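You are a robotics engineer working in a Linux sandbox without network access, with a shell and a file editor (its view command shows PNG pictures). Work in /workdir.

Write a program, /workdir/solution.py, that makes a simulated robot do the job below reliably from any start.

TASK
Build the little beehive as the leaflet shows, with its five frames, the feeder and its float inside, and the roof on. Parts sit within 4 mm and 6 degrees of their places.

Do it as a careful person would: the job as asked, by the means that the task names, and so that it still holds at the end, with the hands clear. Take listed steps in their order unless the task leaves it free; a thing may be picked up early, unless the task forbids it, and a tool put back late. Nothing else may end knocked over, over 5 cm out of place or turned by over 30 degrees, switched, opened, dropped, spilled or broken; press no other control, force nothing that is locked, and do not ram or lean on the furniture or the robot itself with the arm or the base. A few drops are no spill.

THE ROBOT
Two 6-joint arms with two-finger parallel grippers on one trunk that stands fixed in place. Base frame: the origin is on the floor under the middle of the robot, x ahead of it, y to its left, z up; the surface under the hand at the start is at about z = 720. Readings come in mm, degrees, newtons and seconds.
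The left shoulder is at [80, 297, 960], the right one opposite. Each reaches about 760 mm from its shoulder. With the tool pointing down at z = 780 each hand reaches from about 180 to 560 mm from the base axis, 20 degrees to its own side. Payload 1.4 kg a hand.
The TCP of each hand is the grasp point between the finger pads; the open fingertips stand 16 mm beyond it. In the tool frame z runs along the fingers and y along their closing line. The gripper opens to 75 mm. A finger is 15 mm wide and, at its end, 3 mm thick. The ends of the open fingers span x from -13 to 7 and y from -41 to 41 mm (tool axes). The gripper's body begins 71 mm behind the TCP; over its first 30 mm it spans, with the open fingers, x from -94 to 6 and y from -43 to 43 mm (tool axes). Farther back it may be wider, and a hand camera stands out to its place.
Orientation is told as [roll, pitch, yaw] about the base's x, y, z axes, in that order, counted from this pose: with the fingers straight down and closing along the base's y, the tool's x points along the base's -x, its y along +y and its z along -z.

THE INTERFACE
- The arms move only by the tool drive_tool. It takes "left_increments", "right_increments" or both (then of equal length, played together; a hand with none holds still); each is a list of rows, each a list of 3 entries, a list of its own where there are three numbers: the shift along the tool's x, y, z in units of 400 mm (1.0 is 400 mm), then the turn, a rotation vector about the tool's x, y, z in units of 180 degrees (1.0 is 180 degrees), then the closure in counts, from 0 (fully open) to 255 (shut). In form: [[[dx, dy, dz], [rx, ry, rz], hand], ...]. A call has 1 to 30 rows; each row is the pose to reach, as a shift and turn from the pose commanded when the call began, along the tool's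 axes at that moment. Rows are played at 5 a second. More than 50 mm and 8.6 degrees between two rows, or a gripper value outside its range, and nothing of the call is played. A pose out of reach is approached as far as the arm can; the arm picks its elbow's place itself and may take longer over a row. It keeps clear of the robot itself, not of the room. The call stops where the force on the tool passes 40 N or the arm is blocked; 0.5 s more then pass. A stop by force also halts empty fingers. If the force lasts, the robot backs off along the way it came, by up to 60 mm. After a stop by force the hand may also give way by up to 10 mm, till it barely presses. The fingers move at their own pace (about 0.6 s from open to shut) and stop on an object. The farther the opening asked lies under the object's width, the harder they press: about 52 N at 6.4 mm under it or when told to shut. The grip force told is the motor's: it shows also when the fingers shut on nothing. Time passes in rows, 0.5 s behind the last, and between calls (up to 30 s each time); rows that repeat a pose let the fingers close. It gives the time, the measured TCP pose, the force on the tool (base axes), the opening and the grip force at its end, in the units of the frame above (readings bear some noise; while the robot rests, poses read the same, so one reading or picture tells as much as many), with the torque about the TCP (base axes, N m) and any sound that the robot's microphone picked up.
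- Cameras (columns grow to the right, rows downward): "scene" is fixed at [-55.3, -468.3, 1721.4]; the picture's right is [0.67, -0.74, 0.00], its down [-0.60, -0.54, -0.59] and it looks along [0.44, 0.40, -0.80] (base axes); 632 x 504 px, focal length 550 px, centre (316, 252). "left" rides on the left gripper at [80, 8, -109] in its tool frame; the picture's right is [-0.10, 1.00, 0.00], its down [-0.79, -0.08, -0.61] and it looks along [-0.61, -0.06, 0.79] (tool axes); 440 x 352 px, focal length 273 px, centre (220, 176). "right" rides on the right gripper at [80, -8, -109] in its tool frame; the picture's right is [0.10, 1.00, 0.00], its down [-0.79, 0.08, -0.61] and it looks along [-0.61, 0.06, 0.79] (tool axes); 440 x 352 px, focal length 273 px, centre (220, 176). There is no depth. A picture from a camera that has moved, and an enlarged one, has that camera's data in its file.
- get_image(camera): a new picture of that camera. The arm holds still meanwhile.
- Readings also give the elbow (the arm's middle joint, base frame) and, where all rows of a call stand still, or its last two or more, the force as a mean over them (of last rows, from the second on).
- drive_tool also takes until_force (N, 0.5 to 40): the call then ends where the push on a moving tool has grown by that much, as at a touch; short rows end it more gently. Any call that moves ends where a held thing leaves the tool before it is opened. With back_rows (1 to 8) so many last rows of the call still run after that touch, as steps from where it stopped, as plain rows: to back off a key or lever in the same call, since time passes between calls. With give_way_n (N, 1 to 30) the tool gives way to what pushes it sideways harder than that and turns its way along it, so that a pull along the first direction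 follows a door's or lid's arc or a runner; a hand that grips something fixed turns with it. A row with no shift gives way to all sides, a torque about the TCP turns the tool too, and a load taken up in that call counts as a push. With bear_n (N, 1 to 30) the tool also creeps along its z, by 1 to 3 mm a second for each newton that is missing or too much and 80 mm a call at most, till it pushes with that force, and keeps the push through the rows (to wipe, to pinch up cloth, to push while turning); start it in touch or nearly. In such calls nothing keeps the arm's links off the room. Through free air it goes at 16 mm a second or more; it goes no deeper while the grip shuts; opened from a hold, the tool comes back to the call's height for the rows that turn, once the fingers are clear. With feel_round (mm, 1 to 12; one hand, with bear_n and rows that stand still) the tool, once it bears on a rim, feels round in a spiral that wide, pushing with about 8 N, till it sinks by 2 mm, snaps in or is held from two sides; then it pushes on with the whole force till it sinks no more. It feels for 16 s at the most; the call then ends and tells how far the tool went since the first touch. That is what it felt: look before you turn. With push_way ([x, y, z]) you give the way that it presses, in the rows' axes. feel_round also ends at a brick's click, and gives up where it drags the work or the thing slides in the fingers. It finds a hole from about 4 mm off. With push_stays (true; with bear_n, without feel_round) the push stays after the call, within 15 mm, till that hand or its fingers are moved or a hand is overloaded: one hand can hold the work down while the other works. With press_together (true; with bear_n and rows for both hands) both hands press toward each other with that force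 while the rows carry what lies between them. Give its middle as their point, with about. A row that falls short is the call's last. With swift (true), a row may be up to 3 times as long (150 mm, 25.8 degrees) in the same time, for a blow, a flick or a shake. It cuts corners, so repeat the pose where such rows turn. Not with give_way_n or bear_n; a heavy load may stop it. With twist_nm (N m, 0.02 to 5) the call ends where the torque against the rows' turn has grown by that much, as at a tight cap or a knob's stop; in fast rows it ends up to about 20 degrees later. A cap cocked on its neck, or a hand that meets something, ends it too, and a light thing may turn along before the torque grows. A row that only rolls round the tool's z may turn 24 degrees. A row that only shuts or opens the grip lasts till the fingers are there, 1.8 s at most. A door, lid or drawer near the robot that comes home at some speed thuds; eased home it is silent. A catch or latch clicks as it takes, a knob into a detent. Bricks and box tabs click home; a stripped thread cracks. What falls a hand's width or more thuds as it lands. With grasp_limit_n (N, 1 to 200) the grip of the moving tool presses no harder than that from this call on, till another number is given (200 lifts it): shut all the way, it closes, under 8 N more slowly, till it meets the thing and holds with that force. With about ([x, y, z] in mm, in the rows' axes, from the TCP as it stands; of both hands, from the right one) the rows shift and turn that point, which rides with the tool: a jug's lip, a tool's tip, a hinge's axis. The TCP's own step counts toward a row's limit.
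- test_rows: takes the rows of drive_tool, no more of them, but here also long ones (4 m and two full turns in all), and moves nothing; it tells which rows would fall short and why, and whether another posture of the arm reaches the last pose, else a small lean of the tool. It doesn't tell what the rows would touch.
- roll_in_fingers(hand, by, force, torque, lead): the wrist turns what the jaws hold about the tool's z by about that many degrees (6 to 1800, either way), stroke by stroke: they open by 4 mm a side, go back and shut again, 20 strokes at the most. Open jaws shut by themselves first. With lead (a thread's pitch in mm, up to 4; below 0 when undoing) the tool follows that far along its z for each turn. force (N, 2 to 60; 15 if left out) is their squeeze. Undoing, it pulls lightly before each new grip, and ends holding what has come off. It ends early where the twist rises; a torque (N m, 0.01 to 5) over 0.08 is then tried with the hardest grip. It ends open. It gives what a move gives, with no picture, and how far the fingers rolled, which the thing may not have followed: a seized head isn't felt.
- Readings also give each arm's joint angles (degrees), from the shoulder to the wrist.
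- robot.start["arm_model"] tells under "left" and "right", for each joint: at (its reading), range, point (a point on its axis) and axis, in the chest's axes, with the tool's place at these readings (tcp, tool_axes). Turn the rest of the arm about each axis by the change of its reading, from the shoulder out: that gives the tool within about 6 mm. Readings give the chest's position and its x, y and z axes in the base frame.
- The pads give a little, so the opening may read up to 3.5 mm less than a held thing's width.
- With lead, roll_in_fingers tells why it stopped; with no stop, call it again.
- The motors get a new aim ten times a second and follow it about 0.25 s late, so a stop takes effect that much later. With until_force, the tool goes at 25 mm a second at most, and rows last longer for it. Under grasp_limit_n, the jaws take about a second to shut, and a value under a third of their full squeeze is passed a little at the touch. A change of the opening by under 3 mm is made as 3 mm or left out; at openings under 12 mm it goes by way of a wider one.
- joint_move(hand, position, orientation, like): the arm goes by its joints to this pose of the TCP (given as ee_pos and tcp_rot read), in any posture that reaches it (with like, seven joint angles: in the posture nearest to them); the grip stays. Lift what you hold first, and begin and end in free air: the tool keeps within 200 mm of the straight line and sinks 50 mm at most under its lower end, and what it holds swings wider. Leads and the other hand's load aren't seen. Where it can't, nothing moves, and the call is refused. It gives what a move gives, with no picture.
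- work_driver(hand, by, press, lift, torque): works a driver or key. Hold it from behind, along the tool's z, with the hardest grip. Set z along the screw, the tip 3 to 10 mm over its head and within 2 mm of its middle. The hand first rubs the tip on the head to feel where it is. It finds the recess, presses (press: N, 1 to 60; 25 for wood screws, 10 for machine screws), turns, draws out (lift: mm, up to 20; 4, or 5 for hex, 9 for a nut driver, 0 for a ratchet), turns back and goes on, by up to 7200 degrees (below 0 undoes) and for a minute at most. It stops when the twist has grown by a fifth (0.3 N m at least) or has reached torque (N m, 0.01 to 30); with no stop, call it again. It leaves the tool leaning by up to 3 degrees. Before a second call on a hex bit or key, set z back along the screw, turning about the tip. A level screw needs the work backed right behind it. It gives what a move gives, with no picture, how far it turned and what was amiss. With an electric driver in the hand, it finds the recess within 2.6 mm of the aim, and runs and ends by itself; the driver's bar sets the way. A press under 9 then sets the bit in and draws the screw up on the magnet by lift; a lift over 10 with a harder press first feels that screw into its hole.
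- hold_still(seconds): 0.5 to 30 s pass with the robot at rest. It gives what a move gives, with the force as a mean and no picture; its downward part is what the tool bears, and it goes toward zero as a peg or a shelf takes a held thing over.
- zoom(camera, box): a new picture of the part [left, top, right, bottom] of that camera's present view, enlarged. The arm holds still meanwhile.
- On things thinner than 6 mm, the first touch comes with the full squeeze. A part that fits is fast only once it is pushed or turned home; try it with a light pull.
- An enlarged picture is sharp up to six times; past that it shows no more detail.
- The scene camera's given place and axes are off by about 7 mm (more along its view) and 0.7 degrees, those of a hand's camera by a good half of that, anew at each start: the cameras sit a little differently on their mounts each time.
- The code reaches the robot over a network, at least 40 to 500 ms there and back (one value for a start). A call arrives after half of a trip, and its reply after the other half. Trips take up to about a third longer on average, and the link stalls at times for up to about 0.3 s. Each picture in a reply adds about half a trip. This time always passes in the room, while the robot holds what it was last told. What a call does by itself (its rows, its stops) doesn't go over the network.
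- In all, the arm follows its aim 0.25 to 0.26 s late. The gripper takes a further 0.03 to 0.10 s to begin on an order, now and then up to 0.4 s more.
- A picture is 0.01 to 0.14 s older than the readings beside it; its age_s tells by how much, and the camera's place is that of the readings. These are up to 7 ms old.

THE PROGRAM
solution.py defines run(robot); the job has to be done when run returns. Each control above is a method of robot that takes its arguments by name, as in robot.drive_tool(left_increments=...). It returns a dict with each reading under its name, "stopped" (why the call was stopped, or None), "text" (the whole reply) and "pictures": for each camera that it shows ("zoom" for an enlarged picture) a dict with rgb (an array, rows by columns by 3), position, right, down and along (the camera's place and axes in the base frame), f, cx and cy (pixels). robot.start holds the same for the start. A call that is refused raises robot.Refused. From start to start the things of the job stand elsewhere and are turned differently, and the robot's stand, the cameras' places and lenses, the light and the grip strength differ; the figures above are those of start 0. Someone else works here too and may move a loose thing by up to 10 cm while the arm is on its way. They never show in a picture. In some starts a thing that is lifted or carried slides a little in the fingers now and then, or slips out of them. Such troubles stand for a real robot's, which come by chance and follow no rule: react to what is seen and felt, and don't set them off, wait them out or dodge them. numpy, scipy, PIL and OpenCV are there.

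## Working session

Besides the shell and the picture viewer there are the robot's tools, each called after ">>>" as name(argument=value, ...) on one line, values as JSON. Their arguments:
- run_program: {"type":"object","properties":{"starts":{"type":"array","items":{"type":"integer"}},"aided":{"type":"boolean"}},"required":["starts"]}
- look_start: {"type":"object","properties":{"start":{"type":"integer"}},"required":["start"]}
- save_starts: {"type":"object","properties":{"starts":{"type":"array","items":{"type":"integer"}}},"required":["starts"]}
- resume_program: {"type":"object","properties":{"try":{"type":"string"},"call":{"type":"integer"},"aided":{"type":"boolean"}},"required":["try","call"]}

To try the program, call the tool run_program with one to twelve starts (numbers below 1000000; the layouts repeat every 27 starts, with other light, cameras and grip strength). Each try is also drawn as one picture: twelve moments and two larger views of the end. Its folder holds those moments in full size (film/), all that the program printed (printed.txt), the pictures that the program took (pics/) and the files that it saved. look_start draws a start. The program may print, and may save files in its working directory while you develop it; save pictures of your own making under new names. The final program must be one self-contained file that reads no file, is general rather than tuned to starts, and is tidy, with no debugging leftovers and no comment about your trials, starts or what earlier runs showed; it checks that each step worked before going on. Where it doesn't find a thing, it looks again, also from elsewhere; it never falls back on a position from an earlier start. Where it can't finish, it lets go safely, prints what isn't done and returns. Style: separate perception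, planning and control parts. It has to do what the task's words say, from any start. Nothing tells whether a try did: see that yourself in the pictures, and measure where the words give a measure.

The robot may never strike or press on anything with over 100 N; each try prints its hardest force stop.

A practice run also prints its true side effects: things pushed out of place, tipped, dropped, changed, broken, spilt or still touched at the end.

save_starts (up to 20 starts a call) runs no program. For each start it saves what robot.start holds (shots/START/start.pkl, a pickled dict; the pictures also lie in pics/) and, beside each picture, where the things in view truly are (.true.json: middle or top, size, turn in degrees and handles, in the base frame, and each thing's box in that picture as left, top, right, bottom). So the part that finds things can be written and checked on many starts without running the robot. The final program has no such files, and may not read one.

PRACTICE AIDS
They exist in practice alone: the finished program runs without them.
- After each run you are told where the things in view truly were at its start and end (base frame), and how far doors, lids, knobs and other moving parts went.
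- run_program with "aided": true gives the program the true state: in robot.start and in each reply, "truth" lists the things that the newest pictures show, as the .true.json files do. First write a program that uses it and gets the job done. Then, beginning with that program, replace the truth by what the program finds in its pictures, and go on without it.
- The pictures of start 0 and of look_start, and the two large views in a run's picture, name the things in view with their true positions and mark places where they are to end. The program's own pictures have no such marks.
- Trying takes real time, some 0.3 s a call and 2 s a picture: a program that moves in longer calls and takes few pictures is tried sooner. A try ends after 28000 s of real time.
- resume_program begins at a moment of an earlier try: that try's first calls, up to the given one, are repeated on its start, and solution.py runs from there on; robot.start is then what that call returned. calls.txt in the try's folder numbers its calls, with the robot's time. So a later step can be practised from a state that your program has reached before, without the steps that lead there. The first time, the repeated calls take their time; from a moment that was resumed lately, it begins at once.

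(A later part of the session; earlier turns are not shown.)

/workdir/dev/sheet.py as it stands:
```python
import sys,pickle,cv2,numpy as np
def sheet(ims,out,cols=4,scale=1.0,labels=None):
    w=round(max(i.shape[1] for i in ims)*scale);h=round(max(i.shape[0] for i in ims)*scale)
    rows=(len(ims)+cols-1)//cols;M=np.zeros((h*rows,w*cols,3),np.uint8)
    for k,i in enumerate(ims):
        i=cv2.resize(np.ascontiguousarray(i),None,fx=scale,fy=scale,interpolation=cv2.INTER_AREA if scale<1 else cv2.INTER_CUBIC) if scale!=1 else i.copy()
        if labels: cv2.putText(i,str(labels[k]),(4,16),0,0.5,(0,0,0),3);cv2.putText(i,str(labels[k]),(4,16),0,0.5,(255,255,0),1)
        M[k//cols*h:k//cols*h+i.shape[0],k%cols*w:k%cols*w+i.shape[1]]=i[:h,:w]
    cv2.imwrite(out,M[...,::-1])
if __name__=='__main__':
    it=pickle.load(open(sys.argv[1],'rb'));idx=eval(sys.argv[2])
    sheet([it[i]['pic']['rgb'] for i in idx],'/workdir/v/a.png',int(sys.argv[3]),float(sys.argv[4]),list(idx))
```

```bash
cd /workdir; cat src/ma_scout.py src/mb_build.py
```

```text
from m9_hand import *

# ======================================================================================
# Control 2: moving the cameras, to find things and to learn the arms' errors
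# ======================================================================================


def other_side(side):
    return SIDES[side == "left"]


def bearing_from(side, target):
    return np.arctan2(*(target - SHOULDER[side])[1::-1]) / DEG


class Scout:
    # Spots (x, y) of the bench that the left hand searches; the right hand takes their mirror images.
    LOOKOUTS = ((420, 350), (430, 680), (400, 60), (240, 400), (240, 80), (520, 200))

    def __init__(self, belief, eyes, hands):
        self.belief, self.eyes, self.hands = belief, eyes, hands

    def park(self, side):
        if self.hands[side].load is None and gap(self.hands[side].pose, PARKED[side])[0] > 30:
            self.hands[side].travel(PARKED[side])

    def turn_to(self, side, target, distance, elevation, bearing=None, keep_off=()):
        """Points a hand's camera at a place, clear of some more shapes; tells whether it could."""
        hand = self.hands[side]
        space = hand.space()
        for tool in viewpoints(self.belief, side, target, distance, elevation, bearing)[:150]:
            if space.room(tool) > 30 and clearance(space.points(tool), keep_off, 50) >= 50 and space.route(hand.pose, tool):
                hand.travel(tool)
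                return True
        return False

    def search(self, camera, wanted, around=None):
        """Takes a picture, corrects the belief by it, and searches it for those of the wanted things that are lost."""
        picture = self.eyes.take(camera, around)
        self.eyes.explain([picture])
        for thing in wanted:
            if thing.lost:
                self.eyes.find(picture, thing)

    def confirm(self, thing, side=None, elevation=60, aside=0):
        """Looks at a thing from near by; a loose thing that doesn't show there is lost again."""
        side = side or SIDES[int(thing.middle[1] < 0)]
        distance = 300 if thing.name in SMALL else 380
        if self.turn_to(side, thing.middle, distance, elevation, bearing_from(side, thing.middle) + aside):
            picture = self.eyes.take(side)
            if self.eyes.explain([picture], [thing]).denies(self.belief.family(thing)):
                self.belief.lose(thing)
                self.eyes.find(picture, thing)

    def locate(self, wanted):
        """Searches for lost things: with the fixed camera, then with the hands' cameras from ever other places."""
        unsure = [thing for thing in wanted if thing.lost]
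        free = [side for side in SIDES if self.hands[side].load is None]
        for side in free:
            self.park(side)
        views = [("scene", None, 0)] + [(side, np.array([x, y * (1 if side == "left" else -1), TABLE + 20.0]), aside)
                                        for aside in (0, 60, -60) for x, y in self.LOOKOUTS for side in free]
        for camera, spot, aside in views:
            if spot is None or self.turn_to(camera, spot, 400, 62, bearing_from(camera, spot) + aside):
                self.search(camera, unsure)
            for thing in list(unsure):
                if not thing.lost:
                    self.confirm(thing, None if len(free) == 2 else free[0])
                    if not thing.lost:
                        unsure.remove(thing)
            if not unsure:
                return
        raise Trouble("can't find: " + ", ".join(thing.name for thing in unsure))

    def survey(self):
        """Finds everything, then looks from more sides till both arms' errors are well known."""
        things = self.belief.things
        for stage in STAGES:
            self.locate([things[name] for name in stage])
        for side, rack in (("left", "wall rack"), ("right", "frame rack")):
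            self.park(other_side(side))
            for name, elevation, aside in (("floor", 70, 60), (rack, 50, -50), ("floor", 45, -30)):
                self.confirm(things[name], side, elevation, aside)

    def watch(self, side, target, keep_off):
        """Sets a hand to watch a place from the side, out of the way of these shapes; else parks it."""
        hand = self.hands[side]
        hand.grip(75)
        uv, depth = self.eyes.picture_from(side, self.eyes.lenses[side]).project(target)
        well_placed = 330 < depth < 620 and np.abs(uv - (220, 110)).max() < 75
        if well_placed and clearance(hand.space().points(hand.pose), keep_off, 50) >= 50:
            return True
        if self.turn_to(side, target, 450, 42, keep_off=keep_off):
            return True
        self.park(side)
        return False
from ma_scout import *

# ======================================================================================
# Control 3: the job
# ======================================================================================


class Moved(Trouble):
    """A thing isn't where it was when the plan was made."""


def arm_shapes(side, tools, opening):
    """What an arm takes up at these tool poses."""
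    shapes = []
    for tool in tools:
        links = link_poses(shift(*SHOULDER[side]), joint_angles(side, tool))
        shapes += hand_shapes(tool, opening)[:1] + [(shape, links[k]) for k, shape in LINKS.items()]
    return shapes


def miss(thing, pose):
    """How far a thing's corners are from where they would be at this pose: sideways, and upward."""
    off = thing.corners - moved(pose, thing.shape.corners)
    return np.linalg.norm(off[:, :2], axis=1).max(), off[:, 2]


class Builder:
    def __init__(self, robot):
        self.belief = Belief(robot.start)
        self.eyes = Eyes(robot, self.belief)
        self.hands = {side: Hand(robot, self.belief, side) for side in SIDES}
        self.scout = Scout(self.belief, self.eyes, self.hands)
        self.floor = self.belief.things["floor"]
        self.watcher = None
        self.placed = {}

    # ---- looking

    def look(self, hand, things, shaky=()):
        """Looks at some things with the working hand's camera and a second one; returns the fits."""
        around = np.concatenate([thing.corners for thing in things])
        return self.eyes.explain([self.eyes.take(hand.side), self.eyes.take(self.watcher or "scene", around)], shaky)

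    def sight(self, hand, thing):
        """Makes sure that a thing which stands on the bench, or rides on one that does, is still where it was."""
        root, before = thing.line[-1], thing.pose
        if root.name not in RACKS:
            self.eyes.loosen(root, 0.25)
        family = self.belief.family(root)
        picture = self.eyes.take(hand.side)
        if self.eyes.explain([picture], [root] * (root.name not in RACKS)).denies(family) and root.name not in RACKS:
            self.belief.lose(root)
            if not self.eyes.find(picture, root):
                self.scout.locate([root])
                raise Moved(f"the {root.name} has been moved")
        if (np.array(gap(before, thing.pose)) > (15, 8)).any():
            raise Moved(f"the {root.name} has been moved")

    def clear_for(self, side, way, target=None):
        """Gets the other hand out of a way, to watch the target if there is one."""
        other = other_side(side)
        keep_off = arm_shapes(side, way[::max(1, len(way) // 8)] + way[-1:], 40)
        self.watcher = None
        if target is None:
            self.scout.park(other)
        elif self.scout.watch(other, target, keep_off):
            self.watcher = other

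    # ---- taking

    def reach(self, hand, thing, tool, opening):
        """Brings the open fingers around a thing; the tool's pose is given in the thing's axes."""
        hand.grip(opening)
        hand.travel(lifted(thing.pose @ tool, HOVER))
        self.sight(hand, thing)
        hand.move((lifted(thing.pose @ tool, 25), hand.SLOW))
        hand.learn(0.6)
        for _ in range(3):
            goal = thing.pose @ tool
            hand.move((lifted(goal, 7), hand.SLOW), (goal, hand.CREEP))
            hand.learn(0.5)
            self.eyes.look(hand.side)
            distance, angle = gap(hand.pose, thing.pose @ tool)
            log("reach", thing.name, tw(inv(thing.pose @ tool) @ hand.pose))
            if distance < 1.7 and angle < 1.5:
                return

    def take(self, hand, thing, grips, grip):
        """Grips a thing and lifts it clear."""
        self.reach(hand, thing, grips.open[grip], grips.opening)
        hand.grip(0)
        if not -3.6 < hand.opening - grips.width < 2.5:
            hand.grip(grips.opening)
            hand.move((lifted(hand.pose, HOVER), hand.SLOW))
            raise Trouble(f"the fingers didn't shut on the {thing.name}")
        self.belief.attach(thing, hand.model)
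        hand.load, hand.hold = thing, hand.opening
        pads = grips.held[grip] @ shift(0, 0, 10)
        skew = gap(grips.open[grip], grips.held[grip])[1]
        self.belief.loosen(thing, spread(np.array([0.7, 1.5, 0.7]) + skew / 8, np.array([1, 0.7, 1]) + skew / 4), pads)
        self.belief.observe(thing, hand.model, inv(grips.held[grip]), spread((np.inf, 0.3, np.inf), (0.4, np.inf, 0.3)), pads)
        hand.move((lifted(hand.pose, 10), hand.CREEP), (lifted(hand.pose, HOVER), hand.SLOW), jolt=0.1)
        self.eyes.look(hand.side)
        log("in hand", hand.opening, tw(inv(grips.held[grip]) @ inv(thing.local)))

    def let_go(self, hand, opening, parent):
        thing, hand.load = hand.load, None
        self.belief.attach(thing, parent)
        hand.grip(opening)
        hand.move((hand.pose @ shift(0, 0, -10), hand.CREEP), (lifted(hand.pose @ shift(0, 0, -10), HOVER - 10), hand.SLOW), jolt=0.1)
        hand.learn(0.8)

    # ---- setting a part in

    def target(self, step, pose):
        """Where a pose of the plan (hive axes) truly lies, given how the guides of this step sit in the hive."""
        if not step.guides:
            return self.floor.pose @ pose
        plans = np.array([self.placed[name] for name in step.guides])
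        actual = [inv(self.floor.pose) @ self.belief.things[name].pose @ inv(plan) for name, plan in zip(step.guides, plans)]
        if len(actual) == 1:
            return self.floor.pose @ actual[0] @ pose
        lugs = np.array([[pose[0, 3], plan[1, 3], pose[2, 3]] for plan in plans])
        back, front = (moved(T, lug) - lug for T, lug in zip(actual, lugs))
        skew = np.arctan2(front[0] - back[0], lugs[0, 1] - lugs[1, 1]) / DEG
        return self.floor.pose @ shift(*(back + front) / 2) @ pose @ turn("z", skew)

    def align(self, hand, goal, tolerance):
        """Brings the load to a pose in free air, always coming from above so that the joints' friction acts alike."""
        thing = hand.load
        for share in (0.6, 0.45, 0.35, 0.35):
            tool = goal() @ inv(thing.local)
            hand.move((lifted(tool, 7), hand.SLOW), (tool, hand.CREEP))
            hand.learn(share)
            self.look(hand, [thing, self.floor])
            foot = thing.shape.corners[::2] if thing.shape.bounds[1, 2] > 100 else thing.shape.corners
            off = moved(thing.pose, foot) - moved(goal(), foot)
            log("align", tw(inv(goal()) @ thing.pose), "%.2f" % self.belief.doubt(thing, self.floor))
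            if np.abs(off[:, :2] @ goal()[:2, :2]).max() < tolerance and np.abs(off[:, 2]).max() < 2:
                return

    def after_touch(self, hand):
        self.eyes.loosen(self.floor, 0.1)
        self.eyes.loosen(hand.load, 0.1)
        self.look(hand, [hand.load, self.floor], [self.floor])

    def pass_rim(self, hand, entry, rim):
        """Gets the load past a narrow opening: straight if it will go, else by feeling round."""
        thing = hand.load
        for _ in range(3):
            self.align(hand, lambda: lifted(entry(), rim + 3), 1.0)
            hand.move((lifted(entry(), max(rim - 7, 0)) @ inv(thing.local), hand.CREEP), jolt=0.1)
            self.after_touch(hand)
            log("pushed", tw(inv(entry()) @ thing.pose))
            if miss(thing, entry())[1].max() < rim - 2.5:
                return
            hand.bear(5, feel=4)
            self.after_touch(hand)
            log("felt", tw(inv(entry()) @ thing.pose))
            if miss(thing, entry())[1].max() < rim - 2.5:
                return
        raise Trouble(f"the {thing.name} won't go in")

    def seat(self, hand, entry):
        """Presses the load lightly onto its seat; tells whether it got there."""
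        thing = hand.load
        tool = entry() @ inv(thing.local)
        hand.move((lifted(tool, min(6, miss(thing, entry())[1].min())), hand.SLOW), (lifted(tool, -3), hand.CREEP), jolt=0.1)
        for _ in range(3):
            self.after_touch(hand)
            log("down", tw(inv(entry()) @ thing.pose))
            if miss(thing, entry())[1].mean() < 2:
                return True
            hand.bear(8, feel=3)
        return False

    def set_in(self, hand, step, spin):
        thing = hand.load

        def entry():
            return self.target(step, step.entry) @ spin

        self.eyes.loosen(thing, 0.2)
        hand.travel(entry() @ shift(0, 0, step.stroke) @ inv(thing.local))
        hand.move((entry() @ shift(0, 0, step.stroke - 4) @ inv(thing.local), hand.CREEP))
        hand.learn(0.6)
        self.eyes.loosen(self.floor, 0.25)
        self.look(hand, [thing, self.floor], [thing, self.floor])
        if not step.rims or step.stroke > step.rims[0] + 40:
            self.align(hand, lambda: entry() @ shift(0, 0, step.stroke - 5), 1.8)
        for rim in step.rims:
            self.pass_rim(hand, entry, rim)
        if step.entry is step.place:
            self.seat(hand, entry)
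        elif not step.rims:
            self.align(hand, entry, 1.0)
        self.let_go(hand, step.grips.width + (4 if "runner" in step.name or "block" in step.name else 9), self.floor)

    def right_block(self, hand):
        """Pushes the top of the leaning block toward the wall with the shut fingertips, so that it drops home."""
        tips = inv(self.floor.pose) @ hand.pose @ shift(0, 0, 16)

        def at(y, z):
            return self.floor.pose @ shift(-tips[0, 3], y - tips[1, 3], z - tips[2, 3]) @ tips @ shift(0, 0, -16)

        hand.grip(0)
        hand.move((at(-116, 60), hand.SLOW), (at(-113, 42), hand.SLOW), (at(-99, 42), hand.CREEP), (at(-108, 44), hand.CREEP),
                  (at(-112, 85), hand.SLOW), jolt=0.1)

    def check_place(self, hand, step, spin):
        thing = self.belief.things[step.name]
        parent = self.belief.things[step.guides[0]] if len(step.guides) == 1 else self.floor
        self.belief.seat(thing, parent, inv(parent.pose) @ self.target(step, step.place) @ spin, spread(*PLAY[KIND[step.name]]))
        self.eyes.loosen(self.floor, 0.1)
        fits = self.look(hand, [thing, self.floor], [self.floor])
        log("placed", tw(inv(self.floor.pose @ step.place @ spin) @ thing.pose), '%.2f/%d'%fits.seen([thing]))
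        self.placed[step.name] = step.place @ spin

    def install(self, step):
        thing = self.belief.things[step.name]
        plan = plan_transfer(self.belief, thing, step.grips, self.floor.pose @ step.entry @ step.spins, step.stroke)
        if plan is None:
            raise Trouble(f"no way to bring the {step.name} to its place")
        hand, spin = self.hands[plan.side], step.spins[plan.target]
        for name in self.placed:
            self.belief.loosen(self.belief.things[name], 0.4 * spread(*PLAY[KIND[name]]))
        log("plan", step.name, plan.side, plan.grip)
        self.clear_for(plan.side, plan.way, moved(self.floor.pose, (0, 0, POST_TOP + 20)))
        self.take(hand, thing, step.grips, plan.grip)
        self.set_in(hand, step, spin)
        if step.name == "entrance block":
            self.right_block(hand)
        self.check_place(hand, step, spin)

    # ---- making room

    def set_aside(self, step, path):
        thing, grips = self.belief.things[step.name], ROUGH_GRIPS[step.name]
        spots = spots_aside(self.belief, step, path)[:300]
        plan = plan_transfer(self.belief, thing, grips, spots, HOVER)
        if plan is None:
            raise Trouble(f"no way to set the {step.name} aside")
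        hand, spot = self.hands[plan.side], spots[plan.target]
        self.clear_for(plan.side, plan.way)
        self.take(hand, thing, grips, plan.grip)
        hand.travel(lifted(spot, HOVER) @ inv(thing.local))
        self.eyes.look(hand.side, shaky=[thing])
        hand.move((lifted(spot, 6) @ inv(thing.local), hand.SLOW), (lifted(spot, -1.5) @ inv(thing.local), hand.CREEP), jolt=0.1)
        self.let_go(hand, grips.opening, None)
        self.stand(thing, thing.pose, 0.4)
        self.sight(hand, thing)

    def stand(self, thing, pose, doubt):
        """The thing stands on the bench at about this pose."""
        self.belief.put(thing, None, on_table(*pose[:2, 3], yaw_of(pose)), doubt * self.eyes.NUDGE + spread((0, 0, 0.1), (0.03, 0.03, 0)))

    def slide(self, path):
        """Slides the hive along a path, with a new grip wherever the arm's reach ends."""
        while len(path) > 1:
            plan = plan_slide(self.belief, path)
            if plan is None:
                raise Trouble("no way to slide the hive")
            side, handle, grips, grasp, reach = plan
            hand = self.hands[side]
            self.clear_for(side, list(path @ grasp))
            self.reach(hand, handle, inv(handle.pose) @ self.floor.pose @ grasp, grips.opening)
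            hand.grip(0)
            grasp = inv(self.floor.pose) @ hand.pose
            hand.move(*((T @ grasp, (8, 2.5)) for T in path[1:reach]), jolt=0.1)
            self.stand(self.floor, hand.pose @ inv(grasp), 0.6)
            hand.grip(grips.opening)
            hand.move((lifted(hand.pose, HOVER), hand.SLOW), jolt=0.1)
            self.sight(hand, self.floor)
            log("slid", tw(inv(path[reach - 1]) @ self.floor.pose))
            path = path[reach - 1:]

    def is_easy(self, step):
        plan = plan_transfer(self.belief, self.belief.things[step.name], step.grips, self.floor.pose @ step.entry @ step.spins, step.stroke)
        return plan is not None and self.belief.arms[plan.side].slack(np.array(plan.way[-2:])).min() > 6

    def prepare(self, steps):
        """Moves the hive and small parts as needed for the first of these steps and those after it."""
        if steps[0].name in (STEPS[0].name, "crown board") or not self.is_easy(steps[0]):
            path, aside = Sites(self.belief).choose(steps)
            log("site", len(path), path[-1][:2, 3], yaw_of(path[-1]), [a.name for a in aside])
            for step in steps:
                if self.belief.things[step.name] in aside:
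                    self.set_aside(step, path)
            self.slide(path)
            if steps[0].name in ROUGH_GRIPS and not self.is_easy(steps[0]):
                self.set_aside(steps[0], self.floor.pose[None])

    def do(self, k):
        for attempt in range(4):
            try:
                self.prepare(STEPS[k:])
                return self.install(STEPS[k])
            except Moved as trouble:
                print(trouble)
```

```bash
cd /workdir; cat dev/lab.py dev/replay.py dev/geo.py dev/ov.py dev/raw.py dev/sub.py; ls runs; du -sh runs; df -h /workdir | tail -1
```

```text
"harness for experiments: logs calls, saves overlays, checkpoints, records belief operations for offline replay"
from dbg import *
import builtins,time,os,traceback,io
def log(*a): print(ROBOT[0].n,*[' '.join('%.1f'%v for v in x) if isinstance(x,np.ndarray) else x for x in a],flush=True)
builtins.log=log;builtins.tw=tw
from mb_build import *
READS=('joints allow','_mean force','stops so far','_ee_pos','_tcp_rot','_force:','_ft_torque','_grip_width','_joint','_elbow','time:','chest','truth')
class Logged:
    def __init__(s,robot): s.r=robot;s.n=0;s.start=robot.start;s.Refused=robot.Refused;s.truth=[];s.pics=0
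    def __getattr__(s,k):
        f=getattr(s.r,k)
        def g(**a):
            s.n+=1;s.last=r=f(**a)
            if k=='drive_tool':
                s.truth=[];side='left' if 'left_increments' in a else 'right';extra=[l for l in r['text'].split('\n') if not any(w in l[:22] for w in READS) and l!=r['stopped']]
                with open('looks.txt','a') as o: print(s.n,'drive',side,len(a[side+'_increments']),r[side+'_ee_pos'],r[side+'_force'],r[side+'_grip_width'],r['stopped'] or '',extra,file=o)
                if r['stopped'] or extra: log('!!',(r['stopped'] or '')[:110],extra)
            else: s.truth+=r.get('truth') or []
            return r
        return g
ROBOT=[None];DEPTH=[0];LIVE=[True]
class Names(pickle.Pickler):
    def persistent_id(s,o):
        if isinstance(o,Node): return ('node',o.name)
        if isinstance(o,ArmModel): return ('arm',o.name)
        if isinstance(o,Picture): return ('pic',o.camera.name,cv2.imencode('.png',np.ascontiguousarray(o.rgb),[cv2.IMWRITE_PNG_COMPRESSION,1])[1].tobytes(),o.focal,tuple(o.centre),tuple(o.table_colour))
TRUE={'floor':'hive floor','end wall':'hive end wall','back wall':'hive back wall','front wall':'hive front wall','runner':'notched runner','frame':'comb frame','feeder':'syrup feeder','float':'feeder float','cork':'feed hole cork','roof':'hive roof'}
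def true_error(belief,thing,truth):
    "estimated minus true place of the thing's middle in the hive, in the thing's axes"
    F=[u for u in truth if u['name']=='hive floor'];c=[np.array(u['centre']) for u in truth if u['name']==TRUE.get(KIND[thing.name],thing.name)]
    if not F or not c: return None
    fl=belief.things['floor'];T=on_table(*F[0]['centre'][:2],F[0]['yaw'])@shift(0,19.1,0);L=inv(fl.pose)@thing.pose
    e=min((moved(L,thing.shape.middle)-moved(inv(T),p) for p in c),key=np.linalg.norm)
    return e@L[:3,:3] if np.linalg.norm(e)<25 else None
def pictures_seen(eyes,sight):
    n=ROBOT[0].n;os.makedirs('ov',exist_ok=True)
    for k,f in enumerate(sight.fits):
        m=n-len(sight.fits)+1+k
        cv2.imwrite(f'ov/{m:04d}.jpg',overlay(f,1.5 if f.picture.size[0]<500 else 1.0444)[...,::-1],[cv2.IMWRITE_JPEG_QUALITY,90])
        with open('looks.txt','a') as o: print(m,f.picture.camera.name,round(f.picture.focal),' '.join(f'{t.name}:{q/c:.2f}/{c}' for t,q,c in zip(f.things,f.found,f.count) if c>5),file=o)
def recorded(cls,name):
    f=getattr(cls,name)
    def g(self,*a,**k):
        top=LIVE[0] and ROBOT[0] and not DEPTH[0]
        if top:
            with open('ops.bin','ab') as o: Names(o).dump((ROBOT[0].n,cls.__name__,name,a,k,ROBOT[0].truth if name=='explain' else None))
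        DEPTH[0]+=1
        try: r=f(self,*a,**k)
        finally: DEPTH[0]-=1
        if top and name=='explain' and OVERLAYS[0]: pictures_seen(self,r)
        return r
    setattr(cls,name,g)
OVERLAYS=[True]
for n in 'put seat lose loosen attach observe arm_moved'.split(): recorded(Belief,n)
for n in 'explain find loosen'.split(): recorded(Eyes,n)
def start_no(): return int(os.getcwd().split('start')[-1].split('_')[0])
def wire(B,r):
    for o in (B.eyes,*B.hands.values()): o.robot=r
def save(B,name):
    r=ROBOT[0];wire(B,None);pickle.dump((r.n,B),open(f'cp{r.n}.pkl','wb'));wire(B,r);log('==',name,'t=%.0f'%(time.time()-T0[0]))
def checkpoint(run,call):
    n,B=pickle.load(open(glob.glob('/workdir/runs/%03d_*/cp%d.pkl'%(run,call))[0],'rb'))
    for t in B.belief.things.values(): t.shape=SHAPES[KIND.get(t.name,t.name)]
    return B
def load(robot,path):
    B=checkpoint(*path);r=ROBOT[0]=Logged(robot);r.n=path[1];wire(B,r);T0[0]=time.time()
    return B
T0=[time.time()]
def begin(robot,resume=None):
    if resume: return load(robot,resume)
    B=Builder(Logged(robot));ROBOT[0]=B.eyes.robot;save(B,'start');B.scout.survey()
    L=true_layout(start_no())
    log('survey',' '.join('%s %.0f/%.0f;'%(n,gap(L[n],B.belief.things[n].pose)[0],(yaw_of(inv(L[n])@B.belief.things[n].pose)+(90 if n!='floor' else 180))%(180 if n!='floor' else 360)-(90 if n!='floor' else 180)) for n in L))
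    return B
def main(robot,resume=None,until=None):
    B=begin(robot,resume)
    for k,s in enumerate(STEPS):
        if s.name in B.placed: continue
        save(B,s.name)
        if s.name==until: break
        B.do(k)
    return B
"replays a run's belief operations with the present code: replay.py RUN [first call] [last call] [ov]"
from lab import *
def replay(run,first=0,last=10**9,each=None):
    d=glob.glob('/workdir/runs/%03d_*'%run)[0];LIVE[0]=False
    cps=sorted(int(f.split('cp')[-1][:-4]) for f in glob.glob(d+'/cp*.pkl'));c0=max([c for c in cps if c<=first] or cps[:1]);B=checkpoint(run,c0)
    nodes={n.name:n for n in B.belief.nodes}
    class U(pickle.Unpickler):
        def persistent_load(s,p):
            if p[0]=='pic': return (lambda:Picture(nodes[p[1]],cv2.imdecode(np.frombuffer(p[2],np.uint8),1),p[3],p[4],np.array(p[5],np.float32)))
            return nodes[p[1]] if p[0]=='node' else B.belief.arms[p[1]]
    real=lambda x:[real(y) for y in x] if isinstance(x,list) else x() if callable(x) and x.__name__=='<lambda>' else x
    o=open(d+'/ops.bin','rb');ROBOT[0]=type('R',(),{})
    while True:
        try: n,cls,name,a,k,truth=U(o).load()
        except EOFError: return B
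        if n<=c0 and c0: continue
        if n>last: return B
        ROBOT[0].n=n;r=getattr(B.belief if cls=='Belief' else B.eyes,name)(*real(list(a)),**k)
        if name=='explain' and each: each(B,n,r,truth)
if __name__=='__main__':
    errs=[];ov='ov' in sys.argv;quiet='q' in sys.argv;os.chdir('/tmp')
    def each(B,n,sight,truth):
        if ov: pictures_seen(B.eyes,sight)
        for t in B.belief.known():
            if isinstance(t.parent,ArmModel) and len(sight.fits)>1:
                e=true_error(B.belief,t,truth)
                if e is not None: errs.append(e)
                if not quiet: log(t.name,t.parent.name,e,'%.2f/%d'%sight.seen([t]),'hive %.2f/%d'%sight.seen(B.belief.family(B.floor)))
    replay(*[int(x) for x in sys.argv[1:] if x.isdigit()],each=each)
    if errs: e=np.abs(errs);print(len(e),'rms',np.sqrt((e**2).mean(0)),'max',e.max(0))
"per-edge residuals of the shapes: geo.py 'run:first:last' ..."
from replay import *
from collections import defaultdict
H=defaultdict(lambda:np.zeros((3,3)));G=defaultdict(lambda:np.zeros(3));N=defaultdict(lambda:np.zeros(3));COL=[];seen=set()
def each(B,n,sight,truth):
    for f in sight.fits:
        if not f.things: continue
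        P=f.picture;sh=[(t.shape,t.pose) for t in f.things]+f.others;e=Edges(P,f.things,sh)
        if not len(e.uv): continue
        off,m=e.match(np.zeros(len(e.uv)),np.full(len(e.uv),1.6));g=e.gradient()[:,:3];m9=e.match(np.zeros(len(e.uv)),np.full(len(e.uv),.9))[1]
        for k,t in enumerate(f.things):
            key=(P.camera.name,t.name,tuple(np.round((inv(P.camera.pose)@t.pose)[:3,3]/15)))
            if f.found[k]<.4*f.count[k] or key in seen: continue
            seen.add(key)
            for ed in np.unique(e.edge[e.thing==k]):
                s=e.edge==ed;a=g[s]@t.pose[:3,:3];w=m[s]/(.3+m[s].sum()*.1);kk=(KIND.get(t.name,t.name),ed%1000)
                H[kk]+=a.T@(a*w[:,None]);G[kk]+=a.T@(w*off[s]);N[kk]+=[s.sum(),m9[s].sum(),1]
        uv=P.pixels(7).reshape(-1,2);c=[np.array(P.cast(sh,uv+d)[1:]) for d in ((0,0),(2.5,0),(-2.5,0),(0,2.5),(0,-2.5))];ok=np.all([(x==c[0]).all(0) for x in c],0)&(c[0][0]>=0)&(c[0][0]<len(f.things))
        if ok.any(): COL.append(np.c_[c[0][1:,ok].T,P.colours(uv[ok])][(f.found>.45*f.count)[c[0][0,ok]]])
only=[a for a in sys.argv[1:] if ':' not in a]
for a in sys.argv[1:]:
    if ':' in a: replay(*map(int,a.split(':')),each=each)
for (kind,ed) in sorted(H):
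    if only and kind not in only: continue
    sp=SHAPES[kind];p=sp.points[sp.edge==ed];n=N[kind,ed];C=np.linalg.inv(H[kind,ed]+np.eye(3)/1.5**2);d=C@G[kind,ed]
    if n[0]>40 and (np.abs(d).max()>.45 or n[1]/n[0]<.5): print('%-12s'%kind[:12],p.mean(0).round(1),'xyz'[np.abs(sp.along[sp.edge==ed][0]).argmax()],'n %d/%d m %.2f'%(n[0],n[2],n[1]/n[0]),'d',d.round(1),'sd',np.sqrt(np.diag(C)).round(1))
np.save('/tmp/col.npy',np.concatenate(COL))
import sys,glob,cv2
from sheet import sheet
run=glob.glob(f'/workdir/runs/{int(sys.argv[1]):03d}_*')[0];idx=eval(sys.argv[2]);have=sorted(int(f[-8:-4]) for f in glob.glob(run+'/ov/*.jpg'))
idx=[i for i in have if i in idx] if isinstance(idx,range) else [have[i] if i<0 else min(have,key=lambda h:abs(h-i-.1)) for i in idx]
sheet([cv2.imread(f'{run}/ov/{i:04d}.jpg')[...,::-1] for i in idx],'/workdir/v/a.png',int(sys.argv[3]) if len(sys.argv)>3 else 3,float(sys.argv[4]) if len(sys.argv)>4 else .7,idx)
"raw.py RUN scale call:x0,y0,x1,y1 ... crops of raw pictures (native px)"
from lab import *
run=int(sys.argv[1]);sc=float(sys.argv[2]);d=glob.glob('/workdir/runs/%03d_*'%run)[0]
want=[(int(a.split(':')[0]),[int(v) for v in a.split(':')[1].split(',')]) for a in sys.argv[3:]]
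class U(pickle.Unpickler):
    def persistent_load(s,p): return p
o=open(d+'/ops.bin','rb');P={}
while True:
    try: n,cls,name,a,k,truth=U(o).load()
    except EOFError: break
    if name=='explain':
        for j,p in enumerate(a[0]): P[n-len(a[0])+1+j]=p[2]
ims=[]
for n,(x0,y0,x1,y1) in want:
    im=cv2.imdecode(np.frombuffer(P[min(P,key=lambda h:abs(h-n-.1))],np.uint8),1)[y0:y1,x0:x1,::-1]
    im=(255*(im/255.)**.7).astype(np.uint8);ims.append(cv2.resize(im,None,fx=sc,fy=sc,interpolation=cv2.INTER_CUBIC))
h=max(i.shape[0] for i in ims);cv2.imwrite('/workdir/v/a.png',np.hstack([np.pad(i,((0,h-len(i)),(0,4),(0,0))) for i in ims]))
def sub(p,a,b,n=1):
    p='/workdir/src/'+p if '/' not in p else p
    s=open(p).read();assert s.count(a)==n,(p,a,s.count(a));open(p,'w').write(s.replace(a,b))
def cut(p,a,b,new):
    "replace from marker a up to marker b (None: end)"
    p='/workdir/src/'+p if '/' not in p else p
    s=open(p).read();i=s.index(a);j=len(s) if b is None else s.index(b,i);open(p,'w').write(s[:i]+new+s[j:])
002_start0
003_start0
004_start0
005_start0
006_start1
006_start5
006_start6
006_start8
007_start6
008_start6
009_start5
010_start6
011_start6
012_start6
013_start6
014_start6
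015_start2
016_start2
017_start2
018_start2
019_start2
020_start2
021_start9
792M	runs
/dev/vda        252G  2.4G   79G   3% /
```

```bash
cd /workdir; ls start0/pics shots | head -40; cat runs/021_start9/printed.txt | tail -70; cat dev/dbg.py; cat shots/9/pics/*scene.true.json | head -c 3500
```

```text
shots:
0
1
10
11
12
13
2
3
4
5
6
7
8
9

start0/pics:
000_left.json
000_left.png
000_right.json
000_right.png
000_scene.json
000_scene.png
452 !!  ["right joints allow a turn about the tool's z of: [110.0, -130.0]"]
453 in hand 21.1 -0.8 0.1 -2.0 -0.4 -1.3 0.2
454 !!  ["right joints allow a turn about the tool's z of: [50.0, -180.0]"]
455 !!  ["right joints allow a turn about the tool's z of: [50.0, -180.0]"]
458 !!  ["right joints allow a turn about the tool's z of: [50.0, -180.0]"]
460 align -0.5 -2.3 -1.8 -0.7 0.2 -0.2 0.20
461 !!  ["right joints allow a turn about the tool's z of: [50.0, -180.0]"]
463 align 0.3 -0.0 0.0 0.2 -0.4 -0.1 0.17
464 !!  ["right joints allow a turn about the tool's z of: [50.0, -180.0]"]
466 align 16.0 8.8 24.9 1.2 -4.6 -0.2 0.32
467 !! stopped in row 5 (right hand): the force on the tool passed its limit at 43 N (the readings are from after the ["right joints allow a turn about the tool's z of: [50.0, -180.0]", 'stops so far: 1, the hardest at 43 N']
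469 align 17.3 10.1 27.7 1.3 -5.3 0.1 0.29
470 !!  ["right joints allow a turn about the tool's z of: [50.0, -180.0]", 'stops so far: 1, the hardest at 43 N']
472 align 16.0 5.7 16.6 0.4 -4.1 -0.2 0.39
473 !!  ["right joints allow a turn about the tool's z of: [50.0, -180.0]", 'stops so far: 1, the hardest at 43 N']
475 align 17.0 6.1 16.0 1.1 -4.1 -0.4 0.35
476 !! stopped in row 3 (right hand): the force on the tool passed its limit at 41 N (the readings are from after the ["right joints allow a turn about the tool's z of: [50.0, -180.0]", 'stops so far: 2, the hardest at 43 N']
478 moved floor 0.31/1852 -> 0.78/1680
478 pushed -12.2 7.6 42.5 1.3 -6.8 -5.2
479 !!  ['left_mean force: [-0.03, -0.09, 0.0]', 'right_mean force: [-0.97, -1.32, 6.45]', "right joints allow a turn about the tool's z of: [50.0, -190.0]", 'the right tool went since the first touch: [-0.8, -1.0, 1.0]', 'stops so far: 2, the hardest at 43 N']
481 felt -8.1 3.2 43.8 -0.5 -10.0 -7.1
482 !!  ["right joints allow a turn about the tool's z of: [60.0, -170.0]", 'stops so far: 2, the hardest at 43 N']
484 align 13.6 5.7 18.3 -1.0 -4.9 -1.7 0.57
485 !!  ["right joints allow a turn about the tool's z of: [60.0, -170.0]", 'stops so far: 2, the hardest at 43 N']
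487 align 10.8 4.1 12.5 0.2 -3.2 -1.6 0.55
488 !! stopped in row 4 (right hand): the force on the tool passed its limit at 42 N (the readings are from after the ["right joints allow a turn about the tool's z of: [60.0, -170.0]", 'stops so far: 3, the hardest at 43 N']
490 align 12.3 9.6 25.0 1.0 -4.2 -1.2 0.44
491 !!  ["right joints allow a turn about the tool's z of: [60.0, -170.0]", 'stops so far: 3, the hardest at 43 N']
493 align 14.2 4.6 15.4 1.2 -3.2 -1.3 0.47
494 !! stopped in row 5 (right hand): the force on the tool passed its limit at 42 N (the readings are from after the ["right joints allow a turn about the tool's z of: [60.0, -170.0]", 'stops so far: 4, the hardest at 43 N']
496 moved floor 0.35/1869 -> 0.79/1697
496 pushed -12.4 6.0 38.4 1.5 -5.2 -6.3
497 !!  ['left_mean force: [-0.06, -0.12, 0.0]', 'right_mean force: [-0.68, -1.34, 6.33]', "right joints allow a turn about the tool's z of: [60.0, -180.0]", 'the right tool went since the first touch: [-0.4, -1.0, 0.6]', 'stops so far: 4, the hardest at 43 N']
499 felt -5.1 0.3 39.4 -0.9 -10.3 -8.5
500 !!  ["right joints allow a turn about the tool's z of: [70.0, -160.0]", 'stops so far: 4, the hardest at 43 N']
502 align 11.6 6.2 19.5 -0.7 -4.5 -2.5 0.50
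503 !!  ["right joints allow a turn about the tool's z of: [70.0, -160.0]", 'stops so far: 4, the hardest at 43 N']
505 align 12.2 4.5 12.5 0.3 -3.3 -1.5 0.48
506 !!  ["right joints allow a turn about the tool's z of: [70.0, -160.0]", 'stops so far: 4, the hardest at 43 N']
508 align 12.2 3.2 10.9 0.3 -3.0 -1.6 0.46
509 !!  ["right joints allow a turn about the tool's z of: [70.0, -160.0]", 'stops so far: 4, the hardest at 43 N']
511 align 11.0 4.4 9.7 0.6 -2.7 -1.1 0.54
512 !! stopped in row 2 (right hand): the force on the tool passed its limit at 40 N (the readings are from after the ["right joints allow a turn about the tool's z of: [70.0, -160.0]", 'stops so far: 5, the hardest at 43 N']
514 moved floor 0.35/1891 -> 0.78/1726
514 pushed -10.5 3.6 36.2 0.8 -6.2 -6.6
515 !!  ['left_mean force: [-0.02, 0.0, 0.06]', 'right_mean force: [-0.9, -0.94, 6.38]', "right joints allow a turn about the tool's z of: [70.0, -170.0]", 'the right tool went since the first touch: [-0.7, -0.5, 0.0]', 'stops so far: 5, the hardest at 43 N']
517 felt -9.6 4.5 36.0 1.8 -6.5 -9.1
Traceback (most recent call last):
  File "solution.py", line 3, in run
    def run(robot): main(robot)
                    ~~~~^^^^^^^
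  File "/workdir/dev/lab.py", line 82, in main
    B.do(k)
    ~~~~^^^
  File "/workdir/src/mb_build.py", line 297, in do
    return self.install(STEPS[k])
           ~~~~~~~~~~~~^^^^^^^^^^
  File "/workdir/src/mb_build.py", line 230, in install
    self.set_in(hand, step, spin)
    ~~~~~~~~~~~^^^^^^^^^^^^^^^^^^
  File "/workdir/src/mb_build.py", line 192, in set_in
    self.pass_rim(hand, entry, rim)
    ~~~~~~~~~~~~~^^^^^^^^^^^^^^^^^^
  File "/workdir/src/mb_build.py", line 162, in pass_rim
    raise Trouble(f"the {thing.name} won't go in")
m9_hand.Trouble: the feeder won't go in
"development helpers: overlays, truth"
import sys,pickle,glob,json
sys.path.insert(0,'/workdir/src');sys.path.insert(0,'/workdir/dev')
from m4_track import *
from sheet import sheet
np.set_printoptions(precision=2,suppress=True,linewidth=170)
def tw(T): t=twist_of(T);return np.r_[t[:3],t[3:]/DEG]
def overlay(fit,sc=2):
    P=fit.picture;im=cv2.resize(np.ascontiguousarray(P.rgb),None,fx=sc,fy=sc,interpolation=cv2.INTER_CUBIC)
    if not fit.things: return im
    e=Edges(P,fit.things,[(t.shape,t.pose) for t in fit.things]+fit.others)
    if len(e.uv):
        _,m=e.match(np.zeros(len(e.uv)),np.full(len(e.uv),.9))
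        for (u,v),g in zip(e.uv*sc-.5,m): cv2.circle(im,(int(u*16),int(v*16)),14,(0,255,255) if g>.5 else (255,0,255),-1,cv2.LINE_AA,4)
    return im
def truth_of(start,extra=()):
    th={}
    for t in [t for f in glob.glob(f'/workdir/shots/*/pics/*.true.json') if int(f.split('/')[3])%27==start%27 for t in json.load(open(f))['things']]+list(extra): th.setdefault(t['name'],set()).add((*t['centre'],t['yaw']))
    return th
def true_layout(start,extra=()):
    th=truth_of(start,extra);x,y=min(th['notched runner'],key=lambda c:c[1])[:2];c=list(th['hive floor'])[0]
    L={'floor':on_table(c[0],c[1],c[3])@shift(0,19,0),'wall rack':on_table(x,y+83.1),'runner rack':on_table(x,y),'frame rack':on_table(x+30,y-342.3)}
    for n,s,e in (('crown board','crown board',0),('hive roof','roof',0),('entrance block','entrance block',0),('feeder float','float',90),('feed hole cork','cork',0)):
        if n in th: c=list(th[n])[0];L[s]=on_table(c[0],c[1],c[3]+e)
    return L
def init_truth(b,start,extra=(),mm=1.,deg=1.):
    for n,T in true_layout(start,extra).items(): b.put(b.things[n],None,T,spread((mm,mm,.1),(.03,.03,deg)))
{"time_s": 0.0, "things": [{"name": "hive floor", "centre": [514.0, 162.0, 785.0], "size": [234.0, 212.0, 130.0], "yaw": 105.0, "tilt": 0, "foot_top_z": [720.0, 850.0], "box": [201, 178, 318, 285]}, {"name": "hive end wall", "centre": [475.0, 530.0, 785.0], "size": [10.0, 138.0, 115.0], "yaw": -90.0, "tilt": 0, "foot_top_z": [728.0, 843.0], "box": [148, 142, 192, 180]}, {"name": "hive end wall", "centre": [475.0, 493.0, 785.0], "size": [10.0, 138.0, 115.0], "yaw": -90.0, "tilt": 0, "foot_top_z": [728.0, 843.0], "box": [155, 147, 200, 177]}, {"name": "hive front wall", "centre": [475.0, 449.0, 785.0], "size": [198.0, 23.0, 115.0], "yaw": 0.0, "tilt": 0, "foot_top_z": [728.0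, 843.0], "box": [153, 149, 217, 206]}, {"name": "hive back wall", "centre": [475.0, 396.0, 785.0], "size": [198.0, 23.0, 115.0], "yaw": 0.0, "tilt": 0, "foot_top_z": [728.0, 843.0], "box": [164, 157, 230, 216]}, {"name": "notched runner", "centre": [475.0, 353.0, 743.0], "size": [180.0, 4.0, 30.0], "yaw": 0.0, "tilt": 0, "foot_top_z": [728.0, 758.0], "box": [185, 190, 238, 227]}, {"name": "notched runner", "centre": [475.0, 320.0, 743.0], "size": [180.0, 4.0, 30.0], "yaw": 0.0, "tilt": 0, "foot_top_z": [728.0, 758.0], "box": [192, 200, 241, 234]}, {"name": "comb frame", "centre": [505.0, -22.0, 774.0], "size": [20.0, 138.0, 93.0], "yaw": -90.0, "tilt": 0, "foot_top_z": [728.0, 821.0], "box": [289, 242, 335, 287]}, {"name": "comb frame", "centre": [505.0, -62.0, 774.0], "size": [20.0, 138.0, 93.0], "yaw": -90.0, "tilt": 0, "foot_top_z": [728.0, 821.0], "box": [301, 251, 347, 289]}, {"name": "comb frame", "centre": [505.0, -102.0, 774.0], "size": [20.0, 138.0, 93.0], "yaw": -90.0, "tilt": 0, "foot_top_z": [728.0, 821.0], "box": [318, 260, 359, 290]}, {"name": "comb frame", "centre": [505.0, -142.0, 774.0], "size": [20.0, 138.0, 93.0], "yaw": -90.0, "tilt": 0, "foot_top_z": [728.0, 821.0], "box": [342, 269, 372, 290]}, {"name": "comb frame", "centre": [505.0, -182.0, 774.0], "size": [20.0, 138.0, 93.0], "yaw": -90.0, "tilt": 0, "foot_top_z": [728.0, 821.0], "box": [369, 279, 385, 289]}, {"name": "syrup feeder", "centre": [505.0, -222.0, 774.0], "size": [22.0, 138.0, 93.0], "yaw": -90.0, "tilt": 0, "foot_top_z": [728.0, 821.0]}, {"name": "entrance block", "centre": [321.0, 479.0, 735.0], "size": [80.0, 12.0, 30.0], "yaw": -152.0, "tilt": 0, "foot_top_z": [720.0, 750.0], "box": [131, 202, 152, 229]}, {"name": "crown board", "centre": [415.0, 715.0, 734.0], "size": [232.0, 172.0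, 28.0], "yaw": 37.0, "tilt": 0, "foot_top_z": [720.0, 748.0], "box": [85, 139, 167, 192]}, {"name": "hive roof", "centre": [551.0, -419.0, 754.0], "size": [254.0, 194.0, 68.0], "yaw": 47.0, "tilt": 0, "foot_top_z": [720.0, 788.0], "box": [418, 314, 521, 434]}]}
```

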